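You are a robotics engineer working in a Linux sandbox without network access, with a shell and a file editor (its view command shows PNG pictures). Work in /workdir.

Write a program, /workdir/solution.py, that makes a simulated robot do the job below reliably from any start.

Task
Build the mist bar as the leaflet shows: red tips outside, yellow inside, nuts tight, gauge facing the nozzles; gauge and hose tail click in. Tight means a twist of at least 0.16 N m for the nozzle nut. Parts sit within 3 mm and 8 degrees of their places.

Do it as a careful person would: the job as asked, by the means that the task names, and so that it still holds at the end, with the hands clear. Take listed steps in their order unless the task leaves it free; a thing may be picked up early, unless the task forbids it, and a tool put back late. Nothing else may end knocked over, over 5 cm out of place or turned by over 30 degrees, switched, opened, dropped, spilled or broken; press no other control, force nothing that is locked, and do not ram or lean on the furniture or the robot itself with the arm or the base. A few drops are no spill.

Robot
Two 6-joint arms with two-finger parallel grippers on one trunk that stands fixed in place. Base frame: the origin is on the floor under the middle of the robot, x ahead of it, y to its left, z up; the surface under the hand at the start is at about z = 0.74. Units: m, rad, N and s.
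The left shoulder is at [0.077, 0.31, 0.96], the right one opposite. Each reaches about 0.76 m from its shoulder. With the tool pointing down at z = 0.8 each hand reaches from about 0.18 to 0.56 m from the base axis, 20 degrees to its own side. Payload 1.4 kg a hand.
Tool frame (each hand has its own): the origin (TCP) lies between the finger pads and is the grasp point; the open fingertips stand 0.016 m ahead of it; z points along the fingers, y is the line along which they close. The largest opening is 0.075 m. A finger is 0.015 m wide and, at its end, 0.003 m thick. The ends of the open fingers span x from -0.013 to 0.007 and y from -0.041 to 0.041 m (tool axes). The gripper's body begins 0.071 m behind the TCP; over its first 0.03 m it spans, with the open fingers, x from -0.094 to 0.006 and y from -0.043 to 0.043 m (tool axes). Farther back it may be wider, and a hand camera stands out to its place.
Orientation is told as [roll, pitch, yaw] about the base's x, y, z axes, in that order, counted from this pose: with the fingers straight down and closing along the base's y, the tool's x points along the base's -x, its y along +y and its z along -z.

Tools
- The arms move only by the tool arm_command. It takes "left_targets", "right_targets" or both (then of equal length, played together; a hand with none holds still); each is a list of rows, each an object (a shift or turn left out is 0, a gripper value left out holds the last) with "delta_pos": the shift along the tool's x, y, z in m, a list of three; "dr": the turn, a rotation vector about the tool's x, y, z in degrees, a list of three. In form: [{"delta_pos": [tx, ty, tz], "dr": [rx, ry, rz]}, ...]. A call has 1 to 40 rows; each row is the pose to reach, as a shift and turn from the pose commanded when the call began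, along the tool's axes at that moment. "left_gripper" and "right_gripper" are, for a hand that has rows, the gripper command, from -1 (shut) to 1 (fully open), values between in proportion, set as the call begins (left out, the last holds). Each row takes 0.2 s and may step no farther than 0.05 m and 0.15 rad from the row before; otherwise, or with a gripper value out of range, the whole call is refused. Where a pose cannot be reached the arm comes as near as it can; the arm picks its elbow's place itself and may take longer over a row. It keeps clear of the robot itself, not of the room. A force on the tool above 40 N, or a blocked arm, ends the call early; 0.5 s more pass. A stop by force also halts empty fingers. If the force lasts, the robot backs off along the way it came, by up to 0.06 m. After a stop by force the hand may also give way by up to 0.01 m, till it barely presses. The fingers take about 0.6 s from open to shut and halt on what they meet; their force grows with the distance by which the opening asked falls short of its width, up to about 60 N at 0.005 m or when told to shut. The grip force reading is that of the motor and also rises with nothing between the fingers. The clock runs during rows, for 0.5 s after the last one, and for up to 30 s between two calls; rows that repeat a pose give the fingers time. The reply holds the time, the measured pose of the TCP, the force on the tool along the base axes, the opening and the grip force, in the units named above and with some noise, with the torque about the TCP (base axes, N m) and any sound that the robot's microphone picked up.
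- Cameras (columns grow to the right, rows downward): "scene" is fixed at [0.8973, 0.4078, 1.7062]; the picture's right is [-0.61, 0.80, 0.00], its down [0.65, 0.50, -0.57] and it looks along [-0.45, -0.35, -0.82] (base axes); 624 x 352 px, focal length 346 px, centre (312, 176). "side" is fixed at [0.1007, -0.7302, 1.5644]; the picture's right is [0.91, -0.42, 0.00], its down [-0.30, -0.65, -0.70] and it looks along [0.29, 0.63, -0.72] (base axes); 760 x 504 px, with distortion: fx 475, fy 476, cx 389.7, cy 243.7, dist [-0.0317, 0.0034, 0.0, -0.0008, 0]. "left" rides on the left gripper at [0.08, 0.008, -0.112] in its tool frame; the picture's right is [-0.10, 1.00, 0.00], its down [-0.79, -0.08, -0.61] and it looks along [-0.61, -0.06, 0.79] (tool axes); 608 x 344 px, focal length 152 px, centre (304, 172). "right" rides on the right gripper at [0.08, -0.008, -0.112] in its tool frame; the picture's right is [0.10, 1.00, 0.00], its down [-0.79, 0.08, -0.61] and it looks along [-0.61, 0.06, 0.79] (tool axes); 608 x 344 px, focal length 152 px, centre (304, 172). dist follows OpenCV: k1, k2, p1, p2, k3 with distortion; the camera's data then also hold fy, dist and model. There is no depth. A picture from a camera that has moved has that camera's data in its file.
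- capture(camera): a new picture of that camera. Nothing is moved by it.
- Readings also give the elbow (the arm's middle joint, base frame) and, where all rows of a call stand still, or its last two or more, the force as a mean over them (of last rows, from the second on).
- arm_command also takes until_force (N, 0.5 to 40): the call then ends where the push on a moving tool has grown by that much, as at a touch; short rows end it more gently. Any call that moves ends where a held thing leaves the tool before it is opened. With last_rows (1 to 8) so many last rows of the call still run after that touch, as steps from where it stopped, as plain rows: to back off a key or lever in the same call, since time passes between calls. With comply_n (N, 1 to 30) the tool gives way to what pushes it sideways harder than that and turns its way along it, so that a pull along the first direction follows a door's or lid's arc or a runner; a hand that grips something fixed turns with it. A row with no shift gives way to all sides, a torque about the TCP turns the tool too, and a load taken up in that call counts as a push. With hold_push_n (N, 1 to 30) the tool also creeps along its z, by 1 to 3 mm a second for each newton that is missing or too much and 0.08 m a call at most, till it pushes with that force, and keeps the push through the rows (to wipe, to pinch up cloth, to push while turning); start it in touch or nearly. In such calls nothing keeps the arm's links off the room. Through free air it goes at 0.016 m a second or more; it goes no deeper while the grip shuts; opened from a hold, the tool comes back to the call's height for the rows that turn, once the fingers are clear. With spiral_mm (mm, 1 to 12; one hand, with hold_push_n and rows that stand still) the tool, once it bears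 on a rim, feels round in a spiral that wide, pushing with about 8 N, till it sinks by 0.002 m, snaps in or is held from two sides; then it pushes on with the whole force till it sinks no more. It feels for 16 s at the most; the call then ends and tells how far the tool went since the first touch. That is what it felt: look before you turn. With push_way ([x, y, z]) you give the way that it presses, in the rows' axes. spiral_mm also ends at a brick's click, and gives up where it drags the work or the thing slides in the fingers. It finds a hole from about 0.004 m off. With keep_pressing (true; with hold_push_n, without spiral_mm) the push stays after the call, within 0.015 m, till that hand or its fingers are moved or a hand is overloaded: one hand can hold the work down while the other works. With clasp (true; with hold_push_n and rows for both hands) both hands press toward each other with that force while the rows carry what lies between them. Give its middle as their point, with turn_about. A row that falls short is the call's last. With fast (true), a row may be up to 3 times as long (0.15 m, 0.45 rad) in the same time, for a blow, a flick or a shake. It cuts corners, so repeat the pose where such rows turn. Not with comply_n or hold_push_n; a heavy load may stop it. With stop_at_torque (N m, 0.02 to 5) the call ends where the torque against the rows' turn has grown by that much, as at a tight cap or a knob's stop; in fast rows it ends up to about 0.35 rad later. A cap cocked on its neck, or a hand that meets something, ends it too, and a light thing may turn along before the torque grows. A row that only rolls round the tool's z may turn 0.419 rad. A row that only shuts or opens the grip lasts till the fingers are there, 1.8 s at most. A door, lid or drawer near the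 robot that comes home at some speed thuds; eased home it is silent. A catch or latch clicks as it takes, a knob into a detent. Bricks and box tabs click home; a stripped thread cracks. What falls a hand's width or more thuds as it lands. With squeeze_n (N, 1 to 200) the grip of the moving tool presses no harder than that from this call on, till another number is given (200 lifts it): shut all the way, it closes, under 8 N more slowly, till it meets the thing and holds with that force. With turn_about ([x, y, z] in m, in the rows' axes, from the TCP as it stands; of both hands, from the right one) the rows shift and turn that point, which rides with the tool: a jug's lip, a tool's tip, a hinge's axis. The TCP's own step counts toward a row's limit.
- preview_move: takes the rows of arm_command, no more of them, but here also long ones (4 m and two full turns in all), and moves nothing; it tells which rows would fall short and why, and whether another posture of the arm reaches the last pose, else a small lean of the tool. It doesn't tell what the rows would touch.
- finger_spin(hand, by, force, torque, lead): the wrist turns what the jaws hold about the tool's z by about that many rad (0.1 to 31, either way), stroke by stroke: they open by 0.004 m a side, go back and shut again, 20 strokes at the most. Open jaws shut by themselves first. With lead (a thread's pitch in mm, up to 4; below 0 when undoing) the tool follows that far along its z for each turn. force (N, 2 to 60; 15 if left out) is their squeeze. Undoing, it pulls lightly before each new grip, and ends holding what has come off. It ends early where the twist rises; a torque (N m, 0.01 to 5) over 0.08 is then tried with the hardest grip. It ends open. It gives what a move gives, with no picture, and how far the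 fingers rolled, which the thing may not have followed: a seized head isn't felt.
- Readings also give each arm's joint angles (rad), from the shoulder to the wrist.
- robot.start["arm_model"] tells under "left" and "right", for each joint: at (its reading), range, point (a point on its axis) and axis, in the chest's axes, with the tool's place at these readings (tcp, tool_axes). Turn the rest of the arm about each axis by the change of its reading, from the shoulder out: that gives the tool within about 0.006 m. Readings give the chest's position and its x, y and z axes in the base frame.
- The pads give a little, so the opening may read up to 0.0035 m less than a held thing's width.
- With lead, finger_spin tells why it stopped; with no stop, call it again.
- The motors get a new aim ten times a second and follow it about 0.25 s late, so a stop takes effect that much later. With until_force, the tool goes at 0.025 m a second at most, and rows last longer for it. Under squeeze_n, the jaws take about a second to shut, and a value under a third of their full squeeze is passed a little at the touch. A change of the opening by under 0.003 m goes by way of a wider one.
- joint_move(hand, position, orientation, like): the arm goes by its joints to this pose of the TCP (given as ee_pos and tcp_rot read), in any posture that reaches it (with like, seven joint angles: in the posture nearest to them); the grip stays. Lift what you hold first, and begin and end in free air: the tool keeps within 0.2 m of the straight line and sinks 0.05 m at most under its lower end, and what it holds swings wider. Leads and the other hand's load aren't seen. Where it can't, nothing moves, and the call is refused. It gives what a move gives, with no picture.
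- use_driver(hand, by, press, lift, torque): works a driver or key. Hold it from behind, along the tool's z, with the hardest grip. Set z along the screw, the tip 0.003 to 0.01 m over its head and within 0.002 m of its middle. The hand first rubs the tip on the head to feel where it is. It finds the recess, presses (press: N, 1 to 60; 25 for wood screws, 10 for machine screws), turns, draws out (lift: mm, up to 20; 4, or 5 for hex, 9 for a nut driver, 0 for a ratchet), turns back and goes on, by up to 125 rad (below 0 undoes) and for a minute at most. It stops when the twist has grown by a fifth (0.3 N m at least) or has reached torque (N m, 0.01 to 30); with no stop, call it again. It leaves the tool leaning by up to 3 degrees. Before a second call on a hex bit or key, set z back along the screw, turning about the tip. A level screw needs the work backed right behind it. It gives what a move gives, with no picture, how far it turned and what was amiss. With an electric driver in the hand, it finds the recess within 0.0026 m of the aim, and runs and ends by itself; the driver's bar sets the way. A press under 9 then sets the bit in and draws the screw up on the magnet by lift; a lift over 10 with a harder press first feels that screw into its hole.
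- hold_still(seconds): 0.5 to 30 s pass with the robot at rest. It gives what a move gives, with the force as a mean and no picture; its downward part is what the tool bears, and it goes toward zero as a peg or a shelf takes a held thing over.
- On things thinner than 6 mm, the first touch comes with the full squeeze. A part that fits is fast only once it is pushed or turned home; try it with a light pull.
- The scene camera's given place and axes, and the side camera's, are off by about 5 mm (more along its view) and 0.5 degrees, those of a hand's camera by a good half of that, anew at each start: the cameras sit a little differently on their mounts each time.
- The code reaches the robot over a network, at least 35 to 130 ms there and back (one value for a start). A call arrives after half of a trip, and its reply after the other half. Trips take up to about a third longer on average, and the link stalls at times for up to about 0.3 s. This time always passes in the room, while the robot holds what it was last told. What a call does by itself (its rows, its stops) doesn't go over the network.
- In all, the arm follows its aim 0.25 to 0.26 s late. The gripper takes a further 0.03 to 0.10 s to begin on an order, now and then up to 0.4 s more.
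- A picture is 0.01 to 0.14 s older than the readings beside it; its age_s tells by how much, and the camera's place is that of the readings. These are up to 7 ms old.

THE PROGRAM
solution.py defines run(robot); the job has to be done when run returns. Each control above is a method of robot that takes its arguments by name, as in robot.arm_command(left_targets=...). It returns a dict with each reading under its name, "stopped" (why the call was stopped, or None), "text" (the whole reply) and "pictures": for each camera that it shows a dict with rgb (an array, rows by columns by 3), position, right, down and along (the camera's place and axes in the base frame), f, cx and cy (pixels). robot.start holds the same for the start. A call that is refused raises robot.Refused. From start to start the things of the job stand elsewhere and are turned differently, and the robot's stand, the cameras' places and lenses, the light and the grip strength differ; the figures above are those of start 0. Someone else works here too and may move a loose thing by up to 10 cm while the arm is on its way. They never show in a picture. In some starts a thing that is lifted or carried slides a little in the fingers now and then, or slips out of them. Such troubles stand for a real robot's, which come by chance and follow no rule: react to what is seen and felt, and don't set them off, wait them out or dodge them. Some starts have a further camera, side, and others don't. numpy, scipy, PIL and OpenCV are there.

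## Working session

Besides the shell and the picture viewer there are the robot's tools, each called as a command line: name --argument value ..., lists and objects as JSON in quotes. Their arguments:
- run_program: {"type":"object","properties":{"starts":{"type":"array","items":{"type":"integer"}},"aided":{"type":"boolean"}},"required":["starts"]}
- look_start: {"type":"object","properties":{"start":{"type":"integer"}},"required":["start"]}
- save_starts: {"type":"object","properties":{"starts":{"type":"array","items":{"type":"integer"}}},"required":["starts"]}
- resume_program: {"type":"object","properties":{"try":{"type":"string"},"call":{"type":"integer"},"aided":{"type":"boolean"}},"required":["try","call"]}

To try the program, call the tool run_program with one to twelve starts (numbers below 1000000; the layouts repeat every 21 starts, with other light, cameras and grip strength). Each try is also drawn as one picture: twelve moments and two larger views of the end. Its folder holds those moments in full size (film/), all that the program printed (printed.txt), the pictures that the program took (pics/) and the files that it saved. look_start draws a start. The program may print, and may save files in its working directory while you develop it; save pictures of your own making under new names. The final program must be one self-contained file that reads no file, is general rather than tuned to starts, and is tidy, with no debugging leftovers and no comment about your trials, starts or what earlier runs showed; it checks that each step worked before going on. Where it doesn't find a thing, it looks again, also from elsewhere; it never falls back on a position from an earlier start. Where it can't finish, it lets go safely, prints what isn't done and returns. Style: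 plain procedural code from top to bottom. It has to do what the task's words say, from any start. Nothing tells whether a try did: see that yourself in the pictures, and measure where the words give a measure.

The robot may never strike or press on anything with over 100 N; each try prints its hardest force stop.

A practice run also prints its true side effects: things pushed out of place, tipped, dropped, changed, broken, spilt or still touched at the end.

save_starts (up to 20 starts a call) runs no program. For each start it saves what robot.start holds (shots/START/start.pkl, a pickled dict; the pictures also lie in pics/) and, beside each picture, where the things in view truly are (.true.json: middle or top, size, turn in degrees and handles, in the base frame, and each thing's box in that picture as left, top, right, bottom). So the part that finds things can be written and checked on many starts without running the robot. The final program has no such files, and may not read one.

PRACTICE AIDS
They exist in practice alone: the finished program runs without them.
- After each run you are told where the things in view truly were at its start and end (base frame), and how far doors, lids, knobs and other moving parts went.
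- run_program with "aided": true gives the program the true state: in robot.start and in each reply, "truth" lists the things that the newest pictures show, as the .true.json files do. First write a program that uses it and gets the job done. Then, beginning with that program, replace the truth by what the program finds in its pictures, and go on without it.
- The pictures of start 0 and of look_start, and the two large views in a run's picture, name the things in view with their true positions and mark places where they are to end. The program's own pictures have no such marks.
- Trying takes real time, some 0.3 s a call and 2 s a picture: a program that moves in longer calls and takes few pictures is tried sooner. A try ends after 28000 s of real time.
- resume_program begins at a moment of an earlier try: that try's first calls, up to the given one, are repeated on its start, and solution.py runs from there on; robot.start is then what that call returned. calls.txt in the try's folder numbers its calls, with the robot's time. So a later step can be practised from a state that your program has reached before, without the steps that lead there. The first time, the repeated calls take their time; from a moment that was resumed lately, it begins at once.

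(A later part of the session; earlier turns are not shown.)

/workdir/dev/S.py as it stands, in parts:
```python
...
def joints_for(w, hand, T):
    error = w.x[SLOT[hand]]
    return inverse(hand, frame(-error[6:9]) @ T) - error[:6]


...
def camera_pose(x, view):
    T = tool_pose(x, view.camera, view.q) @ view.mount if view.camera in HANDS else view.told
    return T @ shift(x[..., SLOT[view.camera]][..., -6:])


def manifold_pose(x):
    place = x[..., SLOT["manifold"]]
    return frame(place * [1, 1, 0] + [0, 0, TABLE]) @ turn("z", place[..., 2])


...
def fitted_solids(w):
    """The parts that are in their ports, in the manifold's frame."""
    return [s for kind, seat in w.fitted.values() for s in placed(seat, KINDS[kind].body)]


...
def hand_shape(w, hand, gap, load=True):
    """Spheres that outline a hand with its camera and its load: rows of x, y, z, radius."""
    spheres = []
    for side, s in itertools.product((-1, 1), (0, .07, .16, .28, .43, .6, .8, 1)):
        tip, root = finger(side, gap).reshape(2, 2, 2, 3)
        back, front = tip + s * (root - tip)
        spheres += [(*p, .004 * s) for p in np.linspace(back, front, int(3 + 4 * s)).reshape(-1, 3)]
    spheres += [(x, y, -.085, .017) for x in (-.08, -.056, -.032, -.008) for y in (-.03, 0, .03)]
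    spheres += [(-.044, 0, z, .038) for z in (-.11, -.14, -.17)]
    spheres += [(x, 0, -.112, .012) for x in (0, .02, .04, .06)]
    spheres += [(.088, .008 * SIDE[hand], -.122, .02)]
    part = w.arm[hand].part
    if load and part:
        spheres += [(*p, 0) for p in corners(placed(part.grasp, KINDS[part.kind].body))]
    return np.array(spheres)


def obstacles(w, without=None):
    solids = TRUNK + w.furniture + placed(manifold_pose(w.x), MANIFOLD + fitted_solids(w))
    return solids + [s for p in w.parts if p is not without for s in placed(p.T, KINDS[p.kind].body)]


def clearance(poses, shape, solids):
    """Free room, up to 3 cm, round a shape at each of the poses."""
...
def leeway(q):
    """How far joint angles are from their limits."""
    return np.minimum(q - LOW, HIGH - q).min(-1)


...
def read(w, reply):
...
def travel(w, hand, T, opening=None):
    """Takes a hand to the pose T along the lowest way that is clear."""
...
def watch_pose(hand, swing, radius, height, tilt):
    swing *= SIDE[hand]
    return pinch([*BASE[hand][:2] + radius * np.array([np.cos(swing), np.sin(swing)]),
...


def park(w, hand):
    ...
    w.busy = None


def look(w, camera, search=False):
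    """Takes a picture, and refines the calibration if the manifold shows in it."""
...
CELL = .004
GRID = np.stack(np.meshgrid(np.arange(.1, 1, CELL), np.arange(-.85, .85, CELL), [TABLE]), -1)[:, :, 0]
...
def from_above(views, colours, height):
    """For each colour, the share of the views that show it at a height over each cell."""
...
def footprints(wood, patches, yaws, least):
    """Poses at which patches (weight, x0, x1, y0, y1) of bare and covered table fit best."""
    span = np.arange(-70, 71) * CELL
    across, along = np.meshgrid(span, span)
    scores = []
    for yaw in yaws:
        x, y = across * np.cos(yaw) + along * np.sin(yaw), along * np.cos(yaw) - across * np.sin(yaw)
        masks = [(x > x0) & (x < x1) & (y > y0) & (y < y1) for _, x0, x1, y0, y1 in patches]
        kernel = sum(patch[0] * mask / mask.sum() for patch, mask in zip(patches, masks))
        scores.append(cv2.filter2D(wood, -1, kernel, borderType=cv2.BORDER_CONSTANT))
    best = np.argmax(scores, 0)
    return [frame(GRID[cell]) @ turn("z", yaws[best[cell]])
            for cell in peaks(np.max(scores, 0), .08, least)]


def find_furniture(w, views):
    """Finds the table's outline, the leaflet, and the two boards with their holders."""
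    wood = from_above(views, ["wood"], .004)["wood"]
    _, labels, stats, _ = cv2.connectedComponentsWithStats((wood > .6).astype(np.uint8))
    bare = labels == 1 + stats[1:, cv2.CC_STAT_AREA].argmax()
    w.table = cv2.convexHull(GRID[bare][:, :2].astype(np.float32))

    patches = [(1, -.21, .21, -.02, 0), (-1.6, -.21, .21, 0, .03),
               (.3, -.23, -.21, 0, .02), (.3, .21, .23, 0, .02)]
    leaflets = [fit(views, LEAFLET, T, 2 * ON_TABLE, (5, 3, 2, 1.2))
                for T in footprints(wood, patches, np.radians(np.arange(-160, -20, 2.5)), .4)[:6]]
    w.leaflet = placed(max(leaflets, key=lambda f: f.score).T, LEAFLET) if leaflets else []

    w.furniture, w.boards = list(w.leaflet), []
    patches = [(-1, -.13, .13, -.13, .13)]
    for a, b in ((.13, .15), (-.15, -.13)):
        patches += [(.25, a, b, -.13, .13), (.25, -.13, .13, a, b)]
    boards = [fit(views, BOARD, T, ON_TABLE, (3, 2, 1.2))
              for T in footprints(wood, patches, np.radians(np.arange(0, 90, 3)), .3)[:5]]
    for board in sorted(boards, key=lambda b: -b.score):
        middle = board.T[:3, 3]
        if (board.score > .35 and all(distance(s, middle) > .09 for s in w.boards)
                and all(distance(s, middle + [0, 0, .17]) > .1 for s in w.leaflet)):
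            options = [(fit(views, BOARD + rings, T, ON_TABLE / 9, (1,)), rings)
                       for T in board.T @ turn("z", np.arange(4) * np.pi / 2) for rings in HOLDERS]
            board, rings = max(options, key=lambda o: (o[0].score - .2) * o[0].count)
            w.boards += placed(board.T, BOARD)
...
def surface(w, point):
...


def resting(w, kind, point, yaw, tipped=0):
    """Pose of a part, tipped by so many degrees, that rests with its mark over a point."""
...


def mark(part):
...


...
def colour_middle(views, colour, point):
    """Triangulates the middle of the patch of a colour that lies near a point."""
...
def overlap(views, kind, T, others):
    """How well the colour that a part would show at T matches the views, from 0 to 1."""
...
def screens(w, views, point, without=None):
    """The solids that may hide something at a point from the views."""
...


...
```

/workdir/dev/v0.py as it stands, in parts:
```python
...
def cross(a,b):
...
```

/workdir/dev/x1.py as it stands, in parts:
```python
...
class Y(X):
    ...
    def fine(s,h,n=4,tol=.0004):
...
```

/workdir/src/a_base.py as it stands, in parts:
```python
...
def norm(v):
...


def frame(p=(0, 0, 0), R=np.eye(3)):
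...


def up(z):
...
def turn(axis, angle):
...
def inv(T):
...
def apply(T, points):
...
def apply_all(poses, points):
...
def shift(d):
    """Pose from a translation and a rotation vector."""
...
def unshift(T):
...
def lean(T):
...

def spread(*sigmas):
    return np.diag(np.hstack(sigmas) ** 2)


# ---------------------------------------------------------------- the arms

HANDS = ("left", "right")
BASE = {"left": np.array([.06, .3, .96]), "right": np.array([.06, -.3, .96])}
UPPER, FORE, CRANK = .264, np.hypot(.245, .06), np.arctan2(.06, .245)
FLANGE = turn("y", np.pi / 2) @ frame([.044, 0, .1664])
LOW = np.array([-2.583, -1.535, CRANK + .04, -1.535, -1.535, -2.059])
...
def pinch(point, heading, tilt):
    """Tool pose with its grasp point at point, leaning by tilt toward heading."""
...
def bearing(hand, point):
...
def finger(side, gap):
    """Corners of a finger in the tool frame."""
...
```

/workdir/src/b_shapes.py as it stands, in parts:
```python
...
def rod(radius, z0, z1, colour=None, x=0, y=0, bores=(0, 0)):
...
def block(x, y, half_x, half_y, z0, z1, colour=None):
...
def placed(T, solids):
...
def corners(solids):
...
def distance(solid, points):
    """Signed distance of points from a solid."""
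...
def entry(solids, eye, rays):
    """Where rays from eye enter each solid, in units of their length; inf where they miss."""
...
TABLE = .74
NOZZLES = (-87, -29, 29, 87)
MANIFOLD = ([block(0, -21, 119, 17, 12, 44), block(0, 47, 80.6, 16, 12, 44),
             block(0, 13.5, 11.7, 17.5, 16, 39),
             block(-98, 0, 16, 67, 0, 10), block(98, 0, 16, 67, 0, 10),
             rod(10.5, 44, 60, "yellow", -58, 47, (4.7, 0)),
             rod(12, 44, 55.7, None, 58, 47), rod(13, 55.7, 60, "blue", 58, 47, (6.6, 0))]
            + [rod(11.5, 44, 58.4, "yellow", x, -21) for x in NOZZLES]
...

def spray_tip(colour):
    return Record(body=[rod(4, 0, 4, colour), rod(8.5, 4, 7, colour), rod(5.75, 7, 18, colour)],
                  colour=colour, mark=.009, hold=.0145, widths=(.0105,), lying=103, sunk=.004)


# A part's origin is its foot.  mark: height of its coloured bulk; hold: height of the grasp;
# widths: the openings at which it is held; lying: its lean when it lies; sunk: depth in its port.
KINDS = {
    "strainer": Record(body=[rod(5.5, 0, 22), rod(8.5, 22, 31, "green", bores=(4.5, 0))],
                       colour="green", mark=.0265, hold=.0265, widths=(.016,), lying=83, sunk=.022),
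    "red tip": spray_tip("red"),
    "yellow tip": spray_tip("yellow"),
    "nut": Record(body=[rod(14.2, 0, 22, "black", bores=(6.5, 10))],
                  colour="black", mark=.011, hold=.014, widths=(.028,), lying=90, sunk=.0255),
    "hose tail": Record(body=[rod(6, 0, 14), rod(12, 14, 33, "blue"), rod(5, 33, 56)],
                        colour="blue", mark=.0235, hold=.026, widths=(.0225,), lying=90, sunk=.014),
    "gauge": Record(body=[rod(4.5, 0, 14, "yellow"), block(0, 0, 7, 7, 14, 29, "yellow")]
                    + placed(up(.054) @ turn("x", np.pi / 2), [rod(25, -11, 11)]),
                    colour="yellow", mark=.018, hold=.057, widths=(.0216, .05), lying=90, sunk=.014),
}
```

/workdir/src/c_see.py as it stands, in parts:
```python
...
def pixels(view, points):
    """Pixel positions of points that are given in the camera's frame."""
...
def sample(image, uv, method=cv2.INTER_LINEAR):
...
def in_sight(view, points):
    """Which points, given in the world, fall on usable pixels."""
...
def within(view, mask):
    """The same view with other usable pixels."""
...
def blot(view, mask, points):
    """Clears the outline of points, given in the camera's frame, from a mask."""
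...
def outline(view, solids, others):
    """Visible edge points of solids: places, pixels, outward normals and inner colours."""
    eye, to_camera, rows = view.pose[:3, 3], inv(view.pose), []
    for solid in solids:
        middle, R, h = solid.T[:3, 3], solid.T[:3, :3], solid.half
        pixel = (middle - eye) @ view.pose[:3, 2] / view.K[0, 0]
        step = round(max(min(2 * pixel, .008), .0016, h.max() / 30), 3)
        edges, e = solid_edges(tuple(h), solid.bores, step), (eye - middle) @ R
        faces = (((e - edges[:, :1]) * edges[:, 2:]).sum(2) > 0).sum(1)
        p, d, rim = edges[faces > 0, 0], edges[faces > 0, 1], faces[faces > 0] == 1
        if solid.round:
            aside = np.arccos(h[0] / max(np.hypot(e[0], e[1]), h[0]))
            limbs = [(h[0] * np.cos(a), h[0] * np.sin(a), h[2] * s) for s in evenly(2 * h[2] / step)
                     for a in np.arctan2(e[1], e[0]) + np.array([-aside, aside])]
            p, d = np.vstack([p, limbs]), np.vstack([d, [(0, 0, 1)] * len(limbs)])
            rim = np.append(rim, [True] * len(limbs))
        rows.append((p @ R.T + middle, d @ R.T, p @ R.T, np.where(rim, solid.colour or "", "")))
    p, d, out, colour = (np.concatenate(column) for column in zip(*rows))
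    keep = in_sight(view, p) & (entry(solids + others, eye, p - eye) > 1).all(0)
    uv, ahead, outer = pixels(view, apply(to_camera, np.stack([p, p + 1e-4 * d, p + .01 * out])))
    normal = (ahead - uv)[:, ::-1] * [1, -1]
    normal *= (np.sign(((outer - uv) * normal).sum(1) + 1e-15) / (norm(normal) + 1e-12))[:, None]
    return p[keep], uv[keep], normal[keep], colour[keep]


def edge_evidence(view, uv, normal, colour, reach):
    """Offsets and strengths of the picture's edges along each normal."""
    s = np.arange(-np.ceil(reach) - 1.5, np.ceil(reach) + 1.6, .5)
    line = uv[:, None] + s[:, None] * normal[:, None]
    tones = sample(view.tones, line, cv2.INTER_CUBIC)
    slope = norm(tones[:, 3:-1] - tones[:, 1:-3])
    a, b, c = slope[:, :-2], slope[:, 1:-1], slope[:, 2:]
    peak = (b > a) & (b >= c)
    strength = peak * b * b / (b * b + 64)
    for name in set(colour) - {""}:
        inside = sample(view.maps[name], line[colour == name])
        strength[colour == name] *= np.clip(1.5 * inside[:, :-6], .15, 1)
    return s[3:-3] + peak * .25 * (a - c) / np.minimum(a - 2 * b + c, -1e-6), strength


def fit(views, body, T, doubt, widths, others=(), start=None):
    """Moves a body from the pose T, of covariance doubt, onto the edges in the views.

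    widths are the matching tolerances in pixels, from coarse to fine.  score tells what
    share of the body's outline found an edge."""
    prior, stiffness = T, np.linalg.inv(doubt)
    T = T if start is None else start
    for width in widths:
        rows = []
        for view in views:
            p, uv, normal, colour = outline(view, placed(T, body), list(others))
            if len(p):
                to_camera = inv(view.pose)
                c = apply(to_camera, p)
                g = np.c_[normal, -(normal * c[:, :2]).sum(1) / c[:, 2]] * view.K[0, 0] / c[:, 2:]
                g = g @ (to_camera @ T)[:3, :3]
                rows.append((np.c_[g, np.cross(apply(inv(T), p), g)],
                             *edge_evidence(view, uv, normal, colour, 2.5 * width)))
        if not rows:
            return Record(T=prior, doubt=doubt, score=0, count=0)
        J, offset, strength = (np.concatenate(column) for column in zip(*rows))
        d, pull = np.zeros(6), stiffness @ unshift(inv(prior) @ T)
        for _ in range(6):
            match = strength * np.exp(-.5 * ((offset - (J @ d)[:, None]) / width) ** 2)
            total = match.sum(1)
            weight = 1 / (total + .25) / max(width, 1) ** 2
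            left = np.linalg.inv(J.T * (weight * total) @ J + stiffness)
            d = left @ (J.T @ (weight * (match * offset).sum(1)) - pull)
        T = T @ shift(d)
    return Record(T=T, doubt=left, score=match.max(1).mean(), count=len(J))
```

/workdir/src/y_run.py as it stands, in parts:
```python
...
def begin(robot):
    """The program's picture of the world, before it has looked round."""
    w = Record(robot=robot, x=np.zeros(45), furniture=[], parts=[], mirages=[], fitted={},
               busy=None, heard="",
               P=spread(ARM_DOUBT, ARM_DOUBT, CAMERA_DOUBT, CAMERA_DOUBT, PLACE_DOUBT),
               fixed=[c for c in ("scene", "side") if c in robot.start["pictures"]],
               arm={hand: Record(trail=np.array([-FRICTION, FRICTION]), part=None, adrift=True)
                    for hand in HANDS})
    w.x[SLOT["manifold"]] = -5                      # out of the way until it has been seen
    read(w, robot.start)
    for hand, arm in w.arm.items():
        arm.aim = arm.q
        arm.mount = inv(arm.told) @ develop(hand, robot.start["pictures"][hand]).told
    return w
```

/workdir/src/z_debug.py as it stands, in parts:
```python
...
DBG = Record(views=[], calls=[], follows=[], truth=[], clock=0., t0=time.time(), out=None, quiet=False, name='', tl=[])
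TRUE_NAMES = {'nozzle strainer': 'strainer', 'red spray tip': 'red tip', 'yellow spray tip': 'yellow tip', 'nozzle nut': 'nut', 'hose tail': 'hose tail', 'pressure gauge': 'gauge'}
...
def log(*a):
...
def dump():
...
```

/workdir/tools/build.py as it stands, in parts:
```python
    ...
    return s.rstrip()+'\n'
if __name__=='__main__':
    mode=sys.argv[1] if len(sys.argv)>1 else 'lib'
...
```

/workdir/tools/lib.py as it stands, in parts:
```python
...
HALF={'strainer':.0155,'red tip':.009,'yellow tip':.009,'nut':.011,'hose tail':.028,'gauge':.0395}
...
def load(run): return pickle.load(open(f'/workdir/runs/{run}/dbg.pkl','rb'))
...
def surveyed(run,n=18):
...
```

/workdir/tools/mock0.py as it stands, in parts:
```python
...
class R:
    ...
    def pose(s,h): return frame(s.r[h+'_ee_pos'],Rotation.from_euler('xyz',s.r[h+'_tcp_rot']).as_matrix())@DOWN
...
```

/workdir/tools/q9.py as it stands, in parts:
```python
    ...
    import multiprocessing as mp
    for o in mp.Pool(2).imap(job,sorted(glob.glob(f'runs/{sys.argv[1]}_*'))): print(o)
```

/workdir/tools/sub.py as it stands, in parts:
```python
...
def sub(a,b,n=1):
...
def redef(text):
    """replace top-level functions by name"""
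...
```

```bash
cd /workdir; python - <<'E'
import sys,re; sys.path.insert(0,'tools')
from sub import *
s=open('src/b_shapes.py').read();s=s[:s.index('def spray_tip')]+'''def spray_tip(colour):
    return Record(body=[rod(4, 0, 4, colour), rod(8.5, 4, 7, colour), rod(5.75, 7, 18, colour)],
                  colour=colour, mark=.009, hold=.0145, widths=[.0105], lying=103,
                  mouth=.0045, caught=.002, loose=-.002)


# A part's origin is its foot.  mark: height of its coloured bulk; hold: height of the grasp;
# widths: the openings at which it is held; lying: its lean when it lies.  Heights above its seat:
# mouth, where it may first touch; caught, where it is surely in; loose, where it is let go.
KINDS = {
    "strainer": Record(body=[rod(5.5, 0, 22), rod(8.5, 22, 31, "green", bores=(4.8, 0))],
                       colour="green", mark=.0265, hold=.0265, widths=[.016], lying=83,
                       mouth=.022, caught=.0185, loose=0),
    "red tip": spray_tip("red"),
    "yellow tip": spray_tip("yellow"),
    "nut": Record(body=[rod(14, 0, 22, "black", bores=(6.3, 10))],
                  colour="black", mark=.011, hold=.014, widths=[.028], lying=90,
                  mouth=.03, caught=.0095, loose=.002),
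    "hose tail": Record(body=[rod(6, 0, 14), rod(12, 14, 32, "blue"), rod(5, 32, 56)],
                        colour="blue", mark=.023, hold=.026, widths=[.0225], lying=90,
                        mouth=.014, caught=.011, loose=.003),
    "gauge": Record(body=[rod(4.5, 0, 14, "yellow"), block(0, 0, 7, 7, 14, 29, "yellow")]
                    + placed(up(.054) @ turn("x", np.pi / 2), [rod(25, -11, 11)]),
                    colour="yellow", mark=.018, hold=.057, widths=[.0216, .049], lying=90,
                    mouth=.014, caught=.011, loose=.003),
}

# The leaflet's steps in their order: a kind of part and its seat on the manifold.
STEPS = [(kind, frame(np.array([x, y, z]) / 1e3)) for kind, xs, y, z in (
    ("strainer", NOZZLES, -21, 48), ("red tip", (-87, 87), -21, 75),
    ("yellow tip", (-29, 29), -21, 75), ("nut", NOZZLES, -21, 63),
    ("hose tail", (58,), 47, 46), ("gauge", (-58,), 47, 46)) for x in xs]


'''
open('src/b_shapes.py','w').write(s)
sub('np.where(rim, solid.colour or "", "")','np.where(rim, solid.colour or "any", "")')
sub('set(colour) - {""}','set(colour) & set(view.maps)')
redef('''
def fit(views, body, T, doubt, widths, others=(), start=None):
    """Moves a body from the pose T, of covariance doubt, onto the edges in the views.

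    widths are the matching tolerances in pixels, from coarse to fine.  A seventh unknown
    is how far blur swells the silhouette.  score tells what share of it found an edge."""
    prior, stiffness = T, np.diag([0] * 6 + [8.])
    stiffness[:6, :6] = np.linalg.inv(doubt)
    T, d = T if start is None else start, np.zeros(7)
    for width in widths:
        rows = []
        for view in views:
            p, uv, normal, colour = outline(view, placed(T, body), list(others))
            if len(p):
                to_camera = inv(view.pose)
                c = apply(to_camera, p)
                g = np.c_[normal, -(normal * c[:, :2]).sum(1) / c[:, 2]] * view.K[0, 0] / c[:, 2:]
                g = g @ (to_camera @ T)[:3, :3]
                rows.append((np.c_[g, np.cross(apply(inv(T), p), g), colour != ""],
                             *edge_evidence(view, uv, normal, colour, 2.5 * width)))
        if not rows:
            return Record(T=prior, doubt=doubt, score=0, count=0)
        J, offset, strength = (np.concatenate(column) for column in zip(*rows))
        d[:6], pull = 0, stiffness[:, :6] @ unshift(inv(prior) @ T)
        for _ in range(6):
            match = strength * np.exp(-.5 * ((offset - (J @ d)[:, None]) / width) ** 2)
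            total = match.sum(1)
            weight = 1 / (total + .25) / max(width, 1) ** 2
            left = np.linalg.inv(J.T * (weight * total) @ J + stiffness)
            d = left @ (J.T @ (weight * (match * offset).sum(1)) - pull)
        T = T @ shift(d[:6])
    return Record(T=T, doubt=left[:6, :6], score=match.max(1).mean(), count=len(J))

def locate(w, kind, views, point, without=None):
    """Finds how a part near a point stands, leans or lies."""
    spec, others = KINDS[kind], screens(w, views, point, without)
    point, yaws = colour_middle(views, spec.colour, point), np.arange(12) * np.pi / 6
    perched = min(distance(s, point) for s in placed(manifold_pose(w.x), MANIFOLD)) < .03
    ways = [(yaw, 0, .02, 0) for yaw in yaws[:6 if kind == "gauge" else 1]]
    ways += [(yaw, spec.lying, .06, .04) for yaw in yaws]
    if kind != "gauge":
        ways += [(0, 180, .02, .06)] + [(yaw, 40, .3, .07) for yaw in yaws[::2]]
    results = []
    for yaw, tipped, wobble, unlikely in ways:
        T = resting(w, kind, point, yaw, tipped)
        start = up(point[2] - apply(T, [0, 0, spec.mark])[2]) @ T
        doubt = doubt_at(inv(start) @ frame(point), .005, .005, .005, wobble, wobble, .25)
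        found = fit(views, spec.body, start if perched else T, doubt, (3, 1.8, 1), others, start)
        found.kind, found.overlap = kind, overlap(views, kind, found.T, others)
        afloat = corners(placed(found.T, spec.body))[:, 2].min() - surface(w, point)
        afloat = min(afloat, 0) if perched else afloat
        found.merit = found.score + found.overlap - unlikely - min(.2, 1500 * afloat ** 2)
        found.upright, found.troubles = tipped == 0 and not perched, []
        results.append(found)
    return max(results, key=lambda found: found.merit)

def find_parts(w, views, wanted):
    """Finds the loose parts; wanted lists the kind of each."""
    manifold, masked = placed(manifold_pose(w.x), MANIFOLD + fitted_solids(w)), []
    for view in views:
        free = np.ones_like(view.free)
        for solid in w.leaflet + [s for s in manifold if s.round or s.colour]:
            blot(view, free, apply(inv(view.pose), corners([solid])))
        masked.append(within(view, view.free * cv2.erode(free, np.ones((3, 3)))))
    colours, heights = sorted({KINDS[kind].colour for kind in wanted}), np.arange(.008, .06, .009)
    layers, found, w.parts = [from_above(masked, colours, h) for h in heights], [], []
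    for colour in colours:
        blur, tried = 2 if colour == "black" else 1, []
        votes = np.array([cv2.GaussianBlur(layer[colour], (0, 0), blur) for layer in layers])
        for cell in peaks(votes.max(0) * (w.table > 0), .02, .08, 50):
            point = GRID[cell] + [0, 0, heights[votes.argmax(0)[cell]]]
            seen = [(view, apply(inv(view.pose), [point])) for view in masked if in_sight(view, [point])]
            seen.sort(key=lambda s: -s[0].K[0, 0] / norm(s[1][0])
                      * (.2 + sample(s[0].maps[colour], pixels(*s))[0]))
            best = [view for view, _ in seen[:4]]
            point = colour_middle(best, colour, point)
            if len(best) > 1 and len(tried) < 14 and all(norm(point - p) > .012 for p in tried):
                tried.append(point)
                found += [locate(w, kind, best, point) for kind in sorted(set(wanted))
                          if KINDS[kind].colour == colour]
    DBG.found = found  #D
    for part in sorted(found, key=lambda p: -p.merit - (p.kind == "hose tail")):
        taken = manifold + [s for p in w.parts for s in placed(p.T, KINDS[p.kind].body)]
        if (part.merit > .7 and sum(p.kind == part.kind for p in w.parts) < wanted.count(part.kind)
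                and min(distance(s, mark(part)) for s in taken) > .003
                and all(kind != part.kind or norm(mark(part) - p) > .012 for kind, p in w.mirages)):
            w.parts.append(part)

def peaks(score, apart, least, most):
    """Cells of a map that are the best within a distance, the best first."""
    score, found = score.copy(), []
    while score.max() > least and len(found) < most:
        found.append(np.unravel_index(score.argmax(), score.shape))
        score[norm(GRID - GRID[found[-1]]) < apart] = -np.inf
    return found
''')
sub('peaks(np.max(scores, 0), .08, least)','peaks(np.max(scores, 0), .08, least, 6)')
sub(', .4)[:6]]',', .4)]');sub(', .3)[:5]]',', .3)]')
sub('''    w.table = cv2.convexHull(GRID[bare][:, :2].astype(np.float32))
''','''    hull = cv2.convexHull(cv2.findNonZero(bare.astype(np.uint8)))
    top = cv2.fillConvexPoly(np.zeros(bare.shape, np.uint8), hull, 1)
    w.table = cv2.distanceTransform(top, cv2.DIST_L2, 5) * CELL     # distance from its edge
''')
sub('''def spread(*sigmas):
    return np.diag(np.hstack(sigmas) ** 2)
''','''def spread(*sigmas):
    return np.diag(np.hstack(sigmas) ** 2)


def doubt_at(T, *sigmas):
    """Covariance of a body's pose, given along and about the axes of a frame T within it."""
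    A = np.kron(np.eye(2), T[:3, :3])
    A[:3, 3:] = np.cross(T[:3, 3], T[:3, :3].T).T
    return A @ spread(*sigmas) @ A.T
''')
sub('-.122, .02)]','-.122, .018)]')
E
cat > src/g_plan.py <<'E'
# ---------------------------------------------------------------- looking closely

WATCH = ([(swing, .27, .22, .08) for swing in (.7, .25, -.25, -.75)]
         + [(swing, .45, .19, .38) for swing in (-.7, -.3, .1, .55)])


def viewpoints(w, hand, target, heights, backs):
    """Reachable tool poses that show a point clear of the fingers, and the camera's places."""
    turned, tilt, height, back, aside = (axis.ravel() for axis in np.meshgrid(
        np.arange(-1.25, 1.3, .25), np.arange(.05, 1.1, .2), heights, backs, (-.07, 0, .07)))
    heading = bearing(hand, target) + turned
    poses = (frame(target) @ turn("z", heading) @ pinch(np.c_[-back, aside, height], 0, tilt))
    cameras = poses @ w.arm[hand].mount
    x, y, z = apply_all(inv(cameras), target[None])[:, 0].T
    good = ((leeway(joints_for(w, hand, poses)) > .06) & (np.abs(x) < 1.1 * z)
            & (y > -.85 * z) & (y < -.25 * z))
    return poses[good], cameras[good, :3, 3]


def look_from_best(w, hand, poses, worth, search=False):
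    """Takes a picture from the worthiest of the poses that has room."""
    solids, shape = obstacles(w), hand_shape(w, hand, w.arm[hand].gap)
    for some in np.array_split(poses[np.argsort(-worth)], len(poses) // 40 + 1):
        roomy = some[clearance(some, shape, solids) > .02]
        if len(roomy):
            travel(w, hand, roomy[0])
            break
    return look(w, hand, search)


def study_manifold(w, hand, count):
    """Calibrates an arm by looking at the manifold in postures that differ widely."""
    views = []
    for _ in range(count):
        target = apply(manifold_pose(w.x), [0, 0, .05])
        poses, eyes = viewpoints(w, hand, target, (.08, .13), (0, .05, .1))
        q = joints_for(w, hand, poses) * [2, 1, 1, 1, 1, .5]
        novelty = np.min([norm(q - v.q * [2, 1, 1, 1, 1, .5]) for v in views or [w.arm[hand]]], 0)
        views.append(look_from_best(w, hand, poses, novelty - 8 * norm(eyes - target), True))
    return views


def survey(w):
    """Looks over the whole table with all cameras and finds what is on it."""
    views = []
    for hand in HANDS:
        for swing, *posture in WATCH:
            travel(w, hand, watch_pose(hand, swing + .2 * np.sin(2 * w.surveys), *posture), .01)
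            views.append(look(w, hand, True))
        park(w, hand)
    views += [look(w, camera, True) for camera in w.fixed]
    w.surveys += 1
    if all(view.manifold is None for view in views):
        return
    wanted = [kind for step, (kind, _) in enumerate(STEPS) if step not in w.fitted]
    for closer in (True, False):
        for view in views:
            view.pose = camera_pose(w.x, view)
        find_furniture(w, views)
        find_parts(w, views, wanted)
        note_parts(w)  #D
        if not closer or w.calibrated and len(w.parts) == len(wanted):
            break
        for hand in HANDS[::-1]:
            views += study_manifold(w, hand, 3 if w.calibrated else 7)
        w.calibrated = True


def dial_side(views, T):
    """Positive if the gauge at T shows its dial toward its -y, negative if toward its +y."""
    steps = np.stack(np.meshgrid(*[np.linspace(-.019, .019, 39)] * 2), -1)
    evidence = 0
    for view in views:
        eye = apply(inv(T), view.pose[:3, 3]) - [0, 0, .054]
        facing = -eye[1] / norm(eye)
        face = apply(T, steps @ [[1, 0, 0], [0, 0, 1]] + [0, -.011 * np.sign(facing), .054])
        usable = in_sight(view, face) & (norm(steps) < .017)
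        if abs(facing) > .35 and usable.sum() > 500:
            light = np.log(sample(view.tones, pixels(view, apply(inv(view.pose), face)))[..., 0] + 8)
            ink = (cv2.morphologyEx(light, cv2.MORPH_BLACKHAT, np.ones((9, 9))))[usable]
            log("   dial", view.index, round(facing, 2), np.percentile(ink, [50, 90, 98]).round(3))  #D
            evidence += facing * np.clip(np.percentile(ink, 98) / .15 - 1, -1, 1)
    return evidence


def refine(w, part, views, sigma, widths):
    """Fits a part afresh near where it is believed to be; False if it is not there."""
    spec, others = KINDS[part.kind], screens(w, views, mark(part), part)
    wobble = .001 if part.upright else 25 * sigma
    if part.upright:
        yaw = np.arctan2(part.T[1, 0], part.T[0, 0])
        part.T = frame(mark(part)) @ turn("z", yaw) @ up(-spec.mark)
    doubt = doubt_at(inv(part.T) @ frame(mark(part)), [sigma] * 3, wobble, wobble, 25 * sigma)
    found = fit(views, spec.body, part.T, doubt, widths, others)
    share = overlap(views[-1:], part.kind, found.T, others)
    log("   refine", part.kind, "%.2f %.2f" % (found.score, share), ((found.T - part.T)[:3, 3] * 1e3).round(1))  #D
    if share > .3:
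        part.T = found.T
    return share > .3


def inspect(w, hand, part):
    """Measures a part from close by, from two or more sides; False if it is not there."""
    views, gauge = [], part.kind == "gauge"
    for _ in range(5):
        target = apply(part.T, [0, 0, .04]) if gauge else mark(part)
        poses, eyes = viewpoints(w, hand, target, (.045, .07, .1), (-.02, .02, .06, .11))
        reach = norm(eyes - target)
        way = (eyes - target) / reach[:, None]
        worth = -6 * np.maximum(reach, .13) + .6 * np.minimum(way[:, 2], .65)
        worth -= .1 * norm(joints_for(w, hand, poses) - w.arm[hand].q)
        worth -= (entry(obstacles(w, part), mark(part), eyes - mark(part)) < 1).any(0)
        before = np.array([view.pose[:3, 3] for view in views] or [BASE[hand] + [0, 0, .2]]) - target
        worth += np.minimum(norm(way[:, None] - before / norm(before)[:, None]).min(1), .8 if views else .4)
        worth += gauge * np.minimum(np.abs(way @ part.T[:3, 1]), .65) * 2
        views.append(look_from_best(w, hand, poses, worth))
        for view in views:
            view.pose = camera_pose(w.x, view)
        if len(views) < 2:
            continue
        found = locate(w, part.kind, views, mark(part), part)
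        log("   locate", part.kind, "%.2f %.2f %.2f" % (found.merit, found.score, found.overlap), round(np.degrees(lean(found.T))), versus(w, found))  #D
        if found.overlap > .35:
            part.T, part.upright, part.views = found.T, found.upright, views
            side = dial_side(views, part.T) if gauge else 1
            part.T = part.T @ turn("z", np.pi * (side < 0))
            if found.merit > 1.3 - .1 * len(views) and (abs(side) > .2 or len(views) == 5):
                return True
        elif len(views) > 2:
            break
    return False


# ---------------------------------------------------------------- planning grasps

TILTS = np.radians(np.r_[-65:40:5, 40:76:2, 80:101:5])
AWKWARD = (np.maximum(TILTS - .35, 0) / .55) ** 2 + (np.minimum(TILTS - .2, 0) / .7) ** 2
JAW_PLAY = .016


def grasps(kind):
    """Tool poses in a part's frame, by side and tilt."""
    sides = np.linspace(0, 2 * np.pi, 4 if kind == "gauge" else 36, endpoint=False)
    return pinch([0, 0, KINDS[kind].hold], sides[:, None], TILTS)


def width_of(kind, grasp):
    """How wide a part is between the fingers of the tool at the pose grasp in its frame."""
    return KINDS[kind].widths[-1 if abs(grasp[0, 1]) > .7 else 0]


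def off_surface(w, poses, point):
    """The poses, raised as far as keeps the fingertips off the surface under a point."""
    lowest = apply_all(poses, finger(1, 0)[:4])[..., 2].min(-1)
    return up(np.maximum(surface(w, point) + .0012 - lowest, 0)) @ poses


def effort(w, hand, poses, gap, solids):
    """A cost for each tool pose: low with room and reach to spare, inf without."""
    q, above = joints_for(w, hand, poses), up(.035) @ poses
    slack = np.minimum(leeway(q), leeway(joints_for(w, hand, above)))
    shape, cost = hand_shape(w, hand, gap, load=False), np.full(slack.shape, np.inf)
    ok = (slack > .015) & (apply_all(poses, shape[-1:, :3])[..., 0, 2] > TABLE)
    tips, body = shape[shape[:, 2] > -.01], shape[shape[:, 2] <= -.01]
    near = clearance(poses[ok], tips, solids)
    room = clearance(np.stack([poses[ok], above[ok]]), body, solids).min(0)
    cost[ok] = np.where((room > 0) & (near > -.003), 3 * np.exp(-near / .002) + 3 * np.exp(-room / .005)
                        + 2 * np.exp(-slack[ok] / .15) + .2 * (q[ok][:, 4:] ** 2).sum(1), np.inf)
    return cost


def efforts(w, part, T):
    """The cost of each grasp of a part at the pose T, by hand, side and tilt."""
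    solids, widths, poses = obstacles(w, part), KINDS[part.kind].widths, T @ grasps(part.kind)
    lifted = off_surface(w, poses, apply(T, [0, 0, KINDS[part.kind].hold]))
    extra = 400 * (lifted - poses)[..., 2, 3] + 20 * poses[..., 2, 1] ** 2
    cost = np.full((2,) + extra.shape, np.inf)
    for (i, hand), (k, width) in itertools.product(enumerate(HANDS), enumerate(widths)):
        some = (extra < 5) & (np.arange(len(poses)) % len(widths) == k)[:, None]
        cost[i, some] = extra[some] + effort(w, hand, lifted[some], width + JAW_PLAY, solids)
    return cost


def free_spots(w, part):
    """Open places on the table or a board, handy for one arm or for both."""
    room, points = w.table, GRID + [0, 0, .012]
    for solid in obstacles(w, part):
        if any(np.allclose(solid.T, board.T) for board in w.boards):
            edge = (np.abs(apply(inv(solid.T), points)) - solid.half)[..., :2].max(-1)
            room = np.minimum(room, 2 * np.abs(edge))
        else:
            room = np.minimum(room, distance(solid, points) * (1.6 if solid.T[2, 3] < TABLE + .015
                                                               and not solid.colour else 1))
    room = np.where(room > .045, np.minimum(room, .08), -np.inf)
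    left, right = (norm((GRID - BASE[hand])[..., :2]) for hand in HANDS)
    return [GRID[cell] for reach, count in ((left, 2), (right, 2), (np.maximum(left, right), 4))
            for cell in peaks(room - .3 * np.abs(reach - .4) - .03 * norm(GRID - mark(part)), .07, -1, count)]


def route(w, part, seat):
    """The first leg of the easiest way to a seat: a hand, its grasp, and a stopover if any."""
    first = efforts(w, part, part.T)
    for hand, T in part.troubles:
        unlike = norm(((part.T @ grasps(part.kind))[..., :3, :3] - T[:3, :3]).reshape(*first.shape[1:], 9))
        first[HANDS.index(hand)] += 1.5 * np.exp(-(unlike / .5) ** 2)
    if not np.isfinite(first).any():
        return None
    stops, tables = [part.T, None], [first, efforts(w, part, manifold_pose(w.x) @ seat) + AWKWARD]
    gauge, yaws = part.kind == "gauge", np.arange(12) * np.pi / 6
    standing = [(yaw, 0) for yaw in (yaws if gauge else [0])]
    toll = 7 if gauge else 4
    for ways, enough in (([], toll + 2), (standing, 2 * toll + 7),
                         ([(yaw, KINDS[part.kind].lying) for yaw in yaws], np.inf)):
        for spot, way in itertools.product(free_spots(w, part) if ways else [], ways):
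            stops.append(resting(w, part.kind, spot, *way))
            tables.append(efforts(w, part, stops[-1]) + toll / 2)
        costs = np.array([t if gauge else t.min(1, keepdims=True) for t in tables])
        legs = np.array([(c + costs).min((1, 2, 3)) for c in costs])
        rest = np.where(np.arange(len(stops)) == 1, 0, np.inf)
        for _ in range(3):
            rest[2:] = (legs + rest).min(1)[2:]
        if (legs[0] + rest).min() < enough:
            stop = np.argmin(legs[0] + rest)
            i, side, tilt = np.unravel_index(np.argmin(first + costs[stop]), first.shape)
            log("   route", part.kind, HANDS[i], "tilt", round(np.degrees(TILTS[tilt])), "cost %.1f %.1f" % (first[i, side, tilt], (legs[0] + rest).min()), "" if stop == 1 else ("VIA", stops[stop][:3, 3].round(3), round(np.degrees(lean(stops[stop])))))  #D
            return Record(hand=HANDS[i], grasp=grasps(part.kind)[side, tilt], stop=stops[stop])
    return None


E
cat >> src/z_debug.py <<'E'

def true_near(w, kind, point):
    m = [t for t in DBG.truth if 'manif' in t['name']]
    if m: DBG.man = m[0]
    m = getattr(DBG, 'man', None)
    T = [t for t in DBG.truth if TRUE_NAMES.get(t['name']) == kind]
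    if not m or not T: return None
    off = np.r_[w.x[42:44] - m['centre'][:2], 0]
    t = min(T, key=lambda t: norm(t['centre'] + off - point))
    return dict(t, c=t['centre'] + off, rel=apply(inv(manifold_pose(w.x)), t['centre'] + off), m=m)

def versus(w, part, T=None):
    c = apply(part.T if T is None else T, [0, 0, HALF[part.kind]]); t = true_near(w, part.kind, c)
    return 'err %s tilt %s yaw %s' % (((c - t['c']) * 1e3).round(1), t['tilt'], t['yaw']) if t else ''

def seated(w, kind, seat):
    c = apply(seat, [0, 0, HALF[kind]]); t = true_near(w, kind, apply(manifold_pose(w.x), c))
    return 'TRUE %s tilt %s yaw %s man %s %s' % (((t['rel'] - c) * 1e3).round(1), t['tilt'], t['yaw'], t['m']['centre'][:2], t['m']['yaw']) if t else ''

def note_parts(w):
    log('parts', len(w.parts), ' '.join('%s%.1f@%.3f,%.3f/%d' % (p.kind[0], p.merit, *mark(p)[:2], np.degrees(lean(p.T))) for p in w.parts))
E
sed -i 's/busy=None, heard="",/busy=None, heard="", surveys=0, calibrated=False,/' src/y_run.py
cat > tools/q10.py <<'E'
from lib import *
import io
def job(f):
    DBG.quiet=True;c='/tmp/w_'+f[5:]
    if not os.path.exists(c):
        w,V,T=surveyed(f[5:]);find_furniture(w,V);find_parts(w,V,[k for k,_ in STEPS]);w.robot=None;pickle.dump(w,open(c,'wb'))
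    w=pickle.load(open(c,'rb'));DBG.quiet=False;o=[f[9:],len(w.parts),'bx',(w.x[6]*1e3).round()];t0=time.time()
    for i,(k,seat) in enumerate(STEPS):
        P=[p for p in w.parts if p.kind==k]
        if not P: continue
        p=min(P,key=lambda p:min(norm(mark(p)-BASE[h]) for h in HANDS));DBG.out=io.StringIO();r=route(w,p,seat);l=DBG.out.getvalue().split();l=l[l.index('tilt')-1:] if r else l
        o.append(f'{k[0]}:{l[0][0]}{l[2]}/{l[5]}'+('VIA' if r.stop is not None else '') if r else k[0]+':NONE')
        w.parts=[q for q in w.parts if q is not p];w.fitted[i]=k,seat
    return ' '.join(map(str,o+[round(time.time()-t0)]))
if __name__=='__main__':
    import multiprocessing as mp
    for o in mp.Pool(2).imap(job,sorted(glob.glob(f'runs/{sys.argv[1]}_*'))): print(o)
E
python tools/build.py; python tools/q10.py 011 2>&1 | tail -20
```

```text
start0 14 bx -12.0 s:l20/0.2 s:l25/0.2 s:r35/0.5 s:l44/1.2 r:l20/0.2 r:l35/1.3 y:r20/0.3 y:l40/0.9 n:l20/0.1 n:r20/0.3 n:r20/0.2 n:r50/1.5 h:r25/0.2 g:l42/8.3VIA 13
start10 14 bx -0.0 s:l25/0.2 s:l25/0.2 s:l30/0.3 s:l35/0.5 r:l20/0.3 r:l54/2.5 y:l25/0.3 y:l30/0.7 n:r46/1.4 n:l25/0.2 n:r35/0.5 n:l44/1.4 h:r40/0.7 g:l15/7.9VIA 11
start12 14 bx -0.0 s:l25/0.2 s:l35/0.4 s:l42/0.7 s:l50/1.7 r:l25/0.3 r:r48/1.9 y:r25/0.3 y:l42/1.2 n:r20/0.2 n:r25/0.3 n:r35/1.0 n:r48/1.6 h:l40/0.5 g:l64/9.4VIA 14
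start14 14 bx -0.0 s:r44/0.8 s:r42/0.8 s:l42/0.7 s:l35/0.4 r:l20/5.2VIA r:l44/1.4 y:l50/1.7 y:l42/0.9 n:r40/0.7 n:r44/0.9 n:l44/1.0 n:r52/2.1 h:r35/0.5 g:l58/2.1 7
start16 14 bx -10.0 s:r20/0.2 s:l44/0.8 s:l40/0.7 s:l52/2.4 r:r35/1.1 r:l30/1.0 y:r25/0.3 y:NONE n:r25/0.6 n:r10/0.5 n:r20/0.2 n:r20/0.6 h:r10/0.1 g:l50/1.3 8
start17 14 bx 5.0 s:r20/0.1 s:r30/0.2 s:r25/0.2 s:l46/1.2 r:r25/0.3 r:l50/13.8 y:r40/0.7 y:r15/0.2 n:r20/0.1 n:r10/0.1 n:r10/0.4 n:r30/0.3 h:r10/0.1 g:r35/0.8 11
start2 14 bx 10.0 s:l-45/4.7 s:l20/0.2 s:l25/0.2 s:l30/0.3 r:l15/0.2 r:r20/0.2 y:l20/0.2 y:l20/0.7 n:l20/0.1 n:r25/0.8 n:r20/0.7 n:r30/2.2 h:NONE g:l30/3.4 9
start20 14 bx 4.0 s:l25/0.2 s:l20/0.2 s:l20/0.2 s:l20/0.2 r:l20/0.3 r:l25/0.7 y:l25/1.5 y:NONE n:l25/0.2 n:l25/0.2 n:l40/1.0 n:r10/4.7VIA h:r44/0.7 g:l5/3.0 10
start3 14 bx 5.0 s:l15/0.2 s:l20/0.2 s:l25/0.5 s:l30/1.1 r:l15/0.2 r:l20/1.4 y:l15/0.2 y:l15/0.6 n:l35/0.5 n:r30/0.5 n:r25/0.2 n:r20/0.3 h:r30/0.3 g:l35/7.5VIA 16
start5 14 bx -3.0 s:l20/0.4 s:l20/0.2 s:l25/0.2 s:l30/0.3 r:l20/0.2 r:l30/0.4 y:l20/0.4 y:l25/0.5 n:l20/0.2 n:r42/1.1 n:r35/0.9 n:r25/1.2 h:l58/3.9 g:l5/7.8VIA 13
start8 14 bx 1.0 s:l20/0.4 s:l10/1.2 s:l56/6.2 s:NONE r:l50/2.2 r:NONE y:l15/2.8 y:NONE n:l20/0.1 n:l15/0.8 n:r44/1.6 n:r10/0.7 h:l20/0.1 g:l15/8.5VIA 37
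start9 14 bx -2.0 s:r35/0.4 s:r15/0.2 s:l54/12.1 s:l25/0.2 r:r46/12.1 r:l25/0.7 y:r15/0.2 y:r20/0.3 n:r5/0.3 n:r10/0.2 n:r10/0.2 n:r10/0.2 h:r15/0.1 g:l44/1.6 16
```

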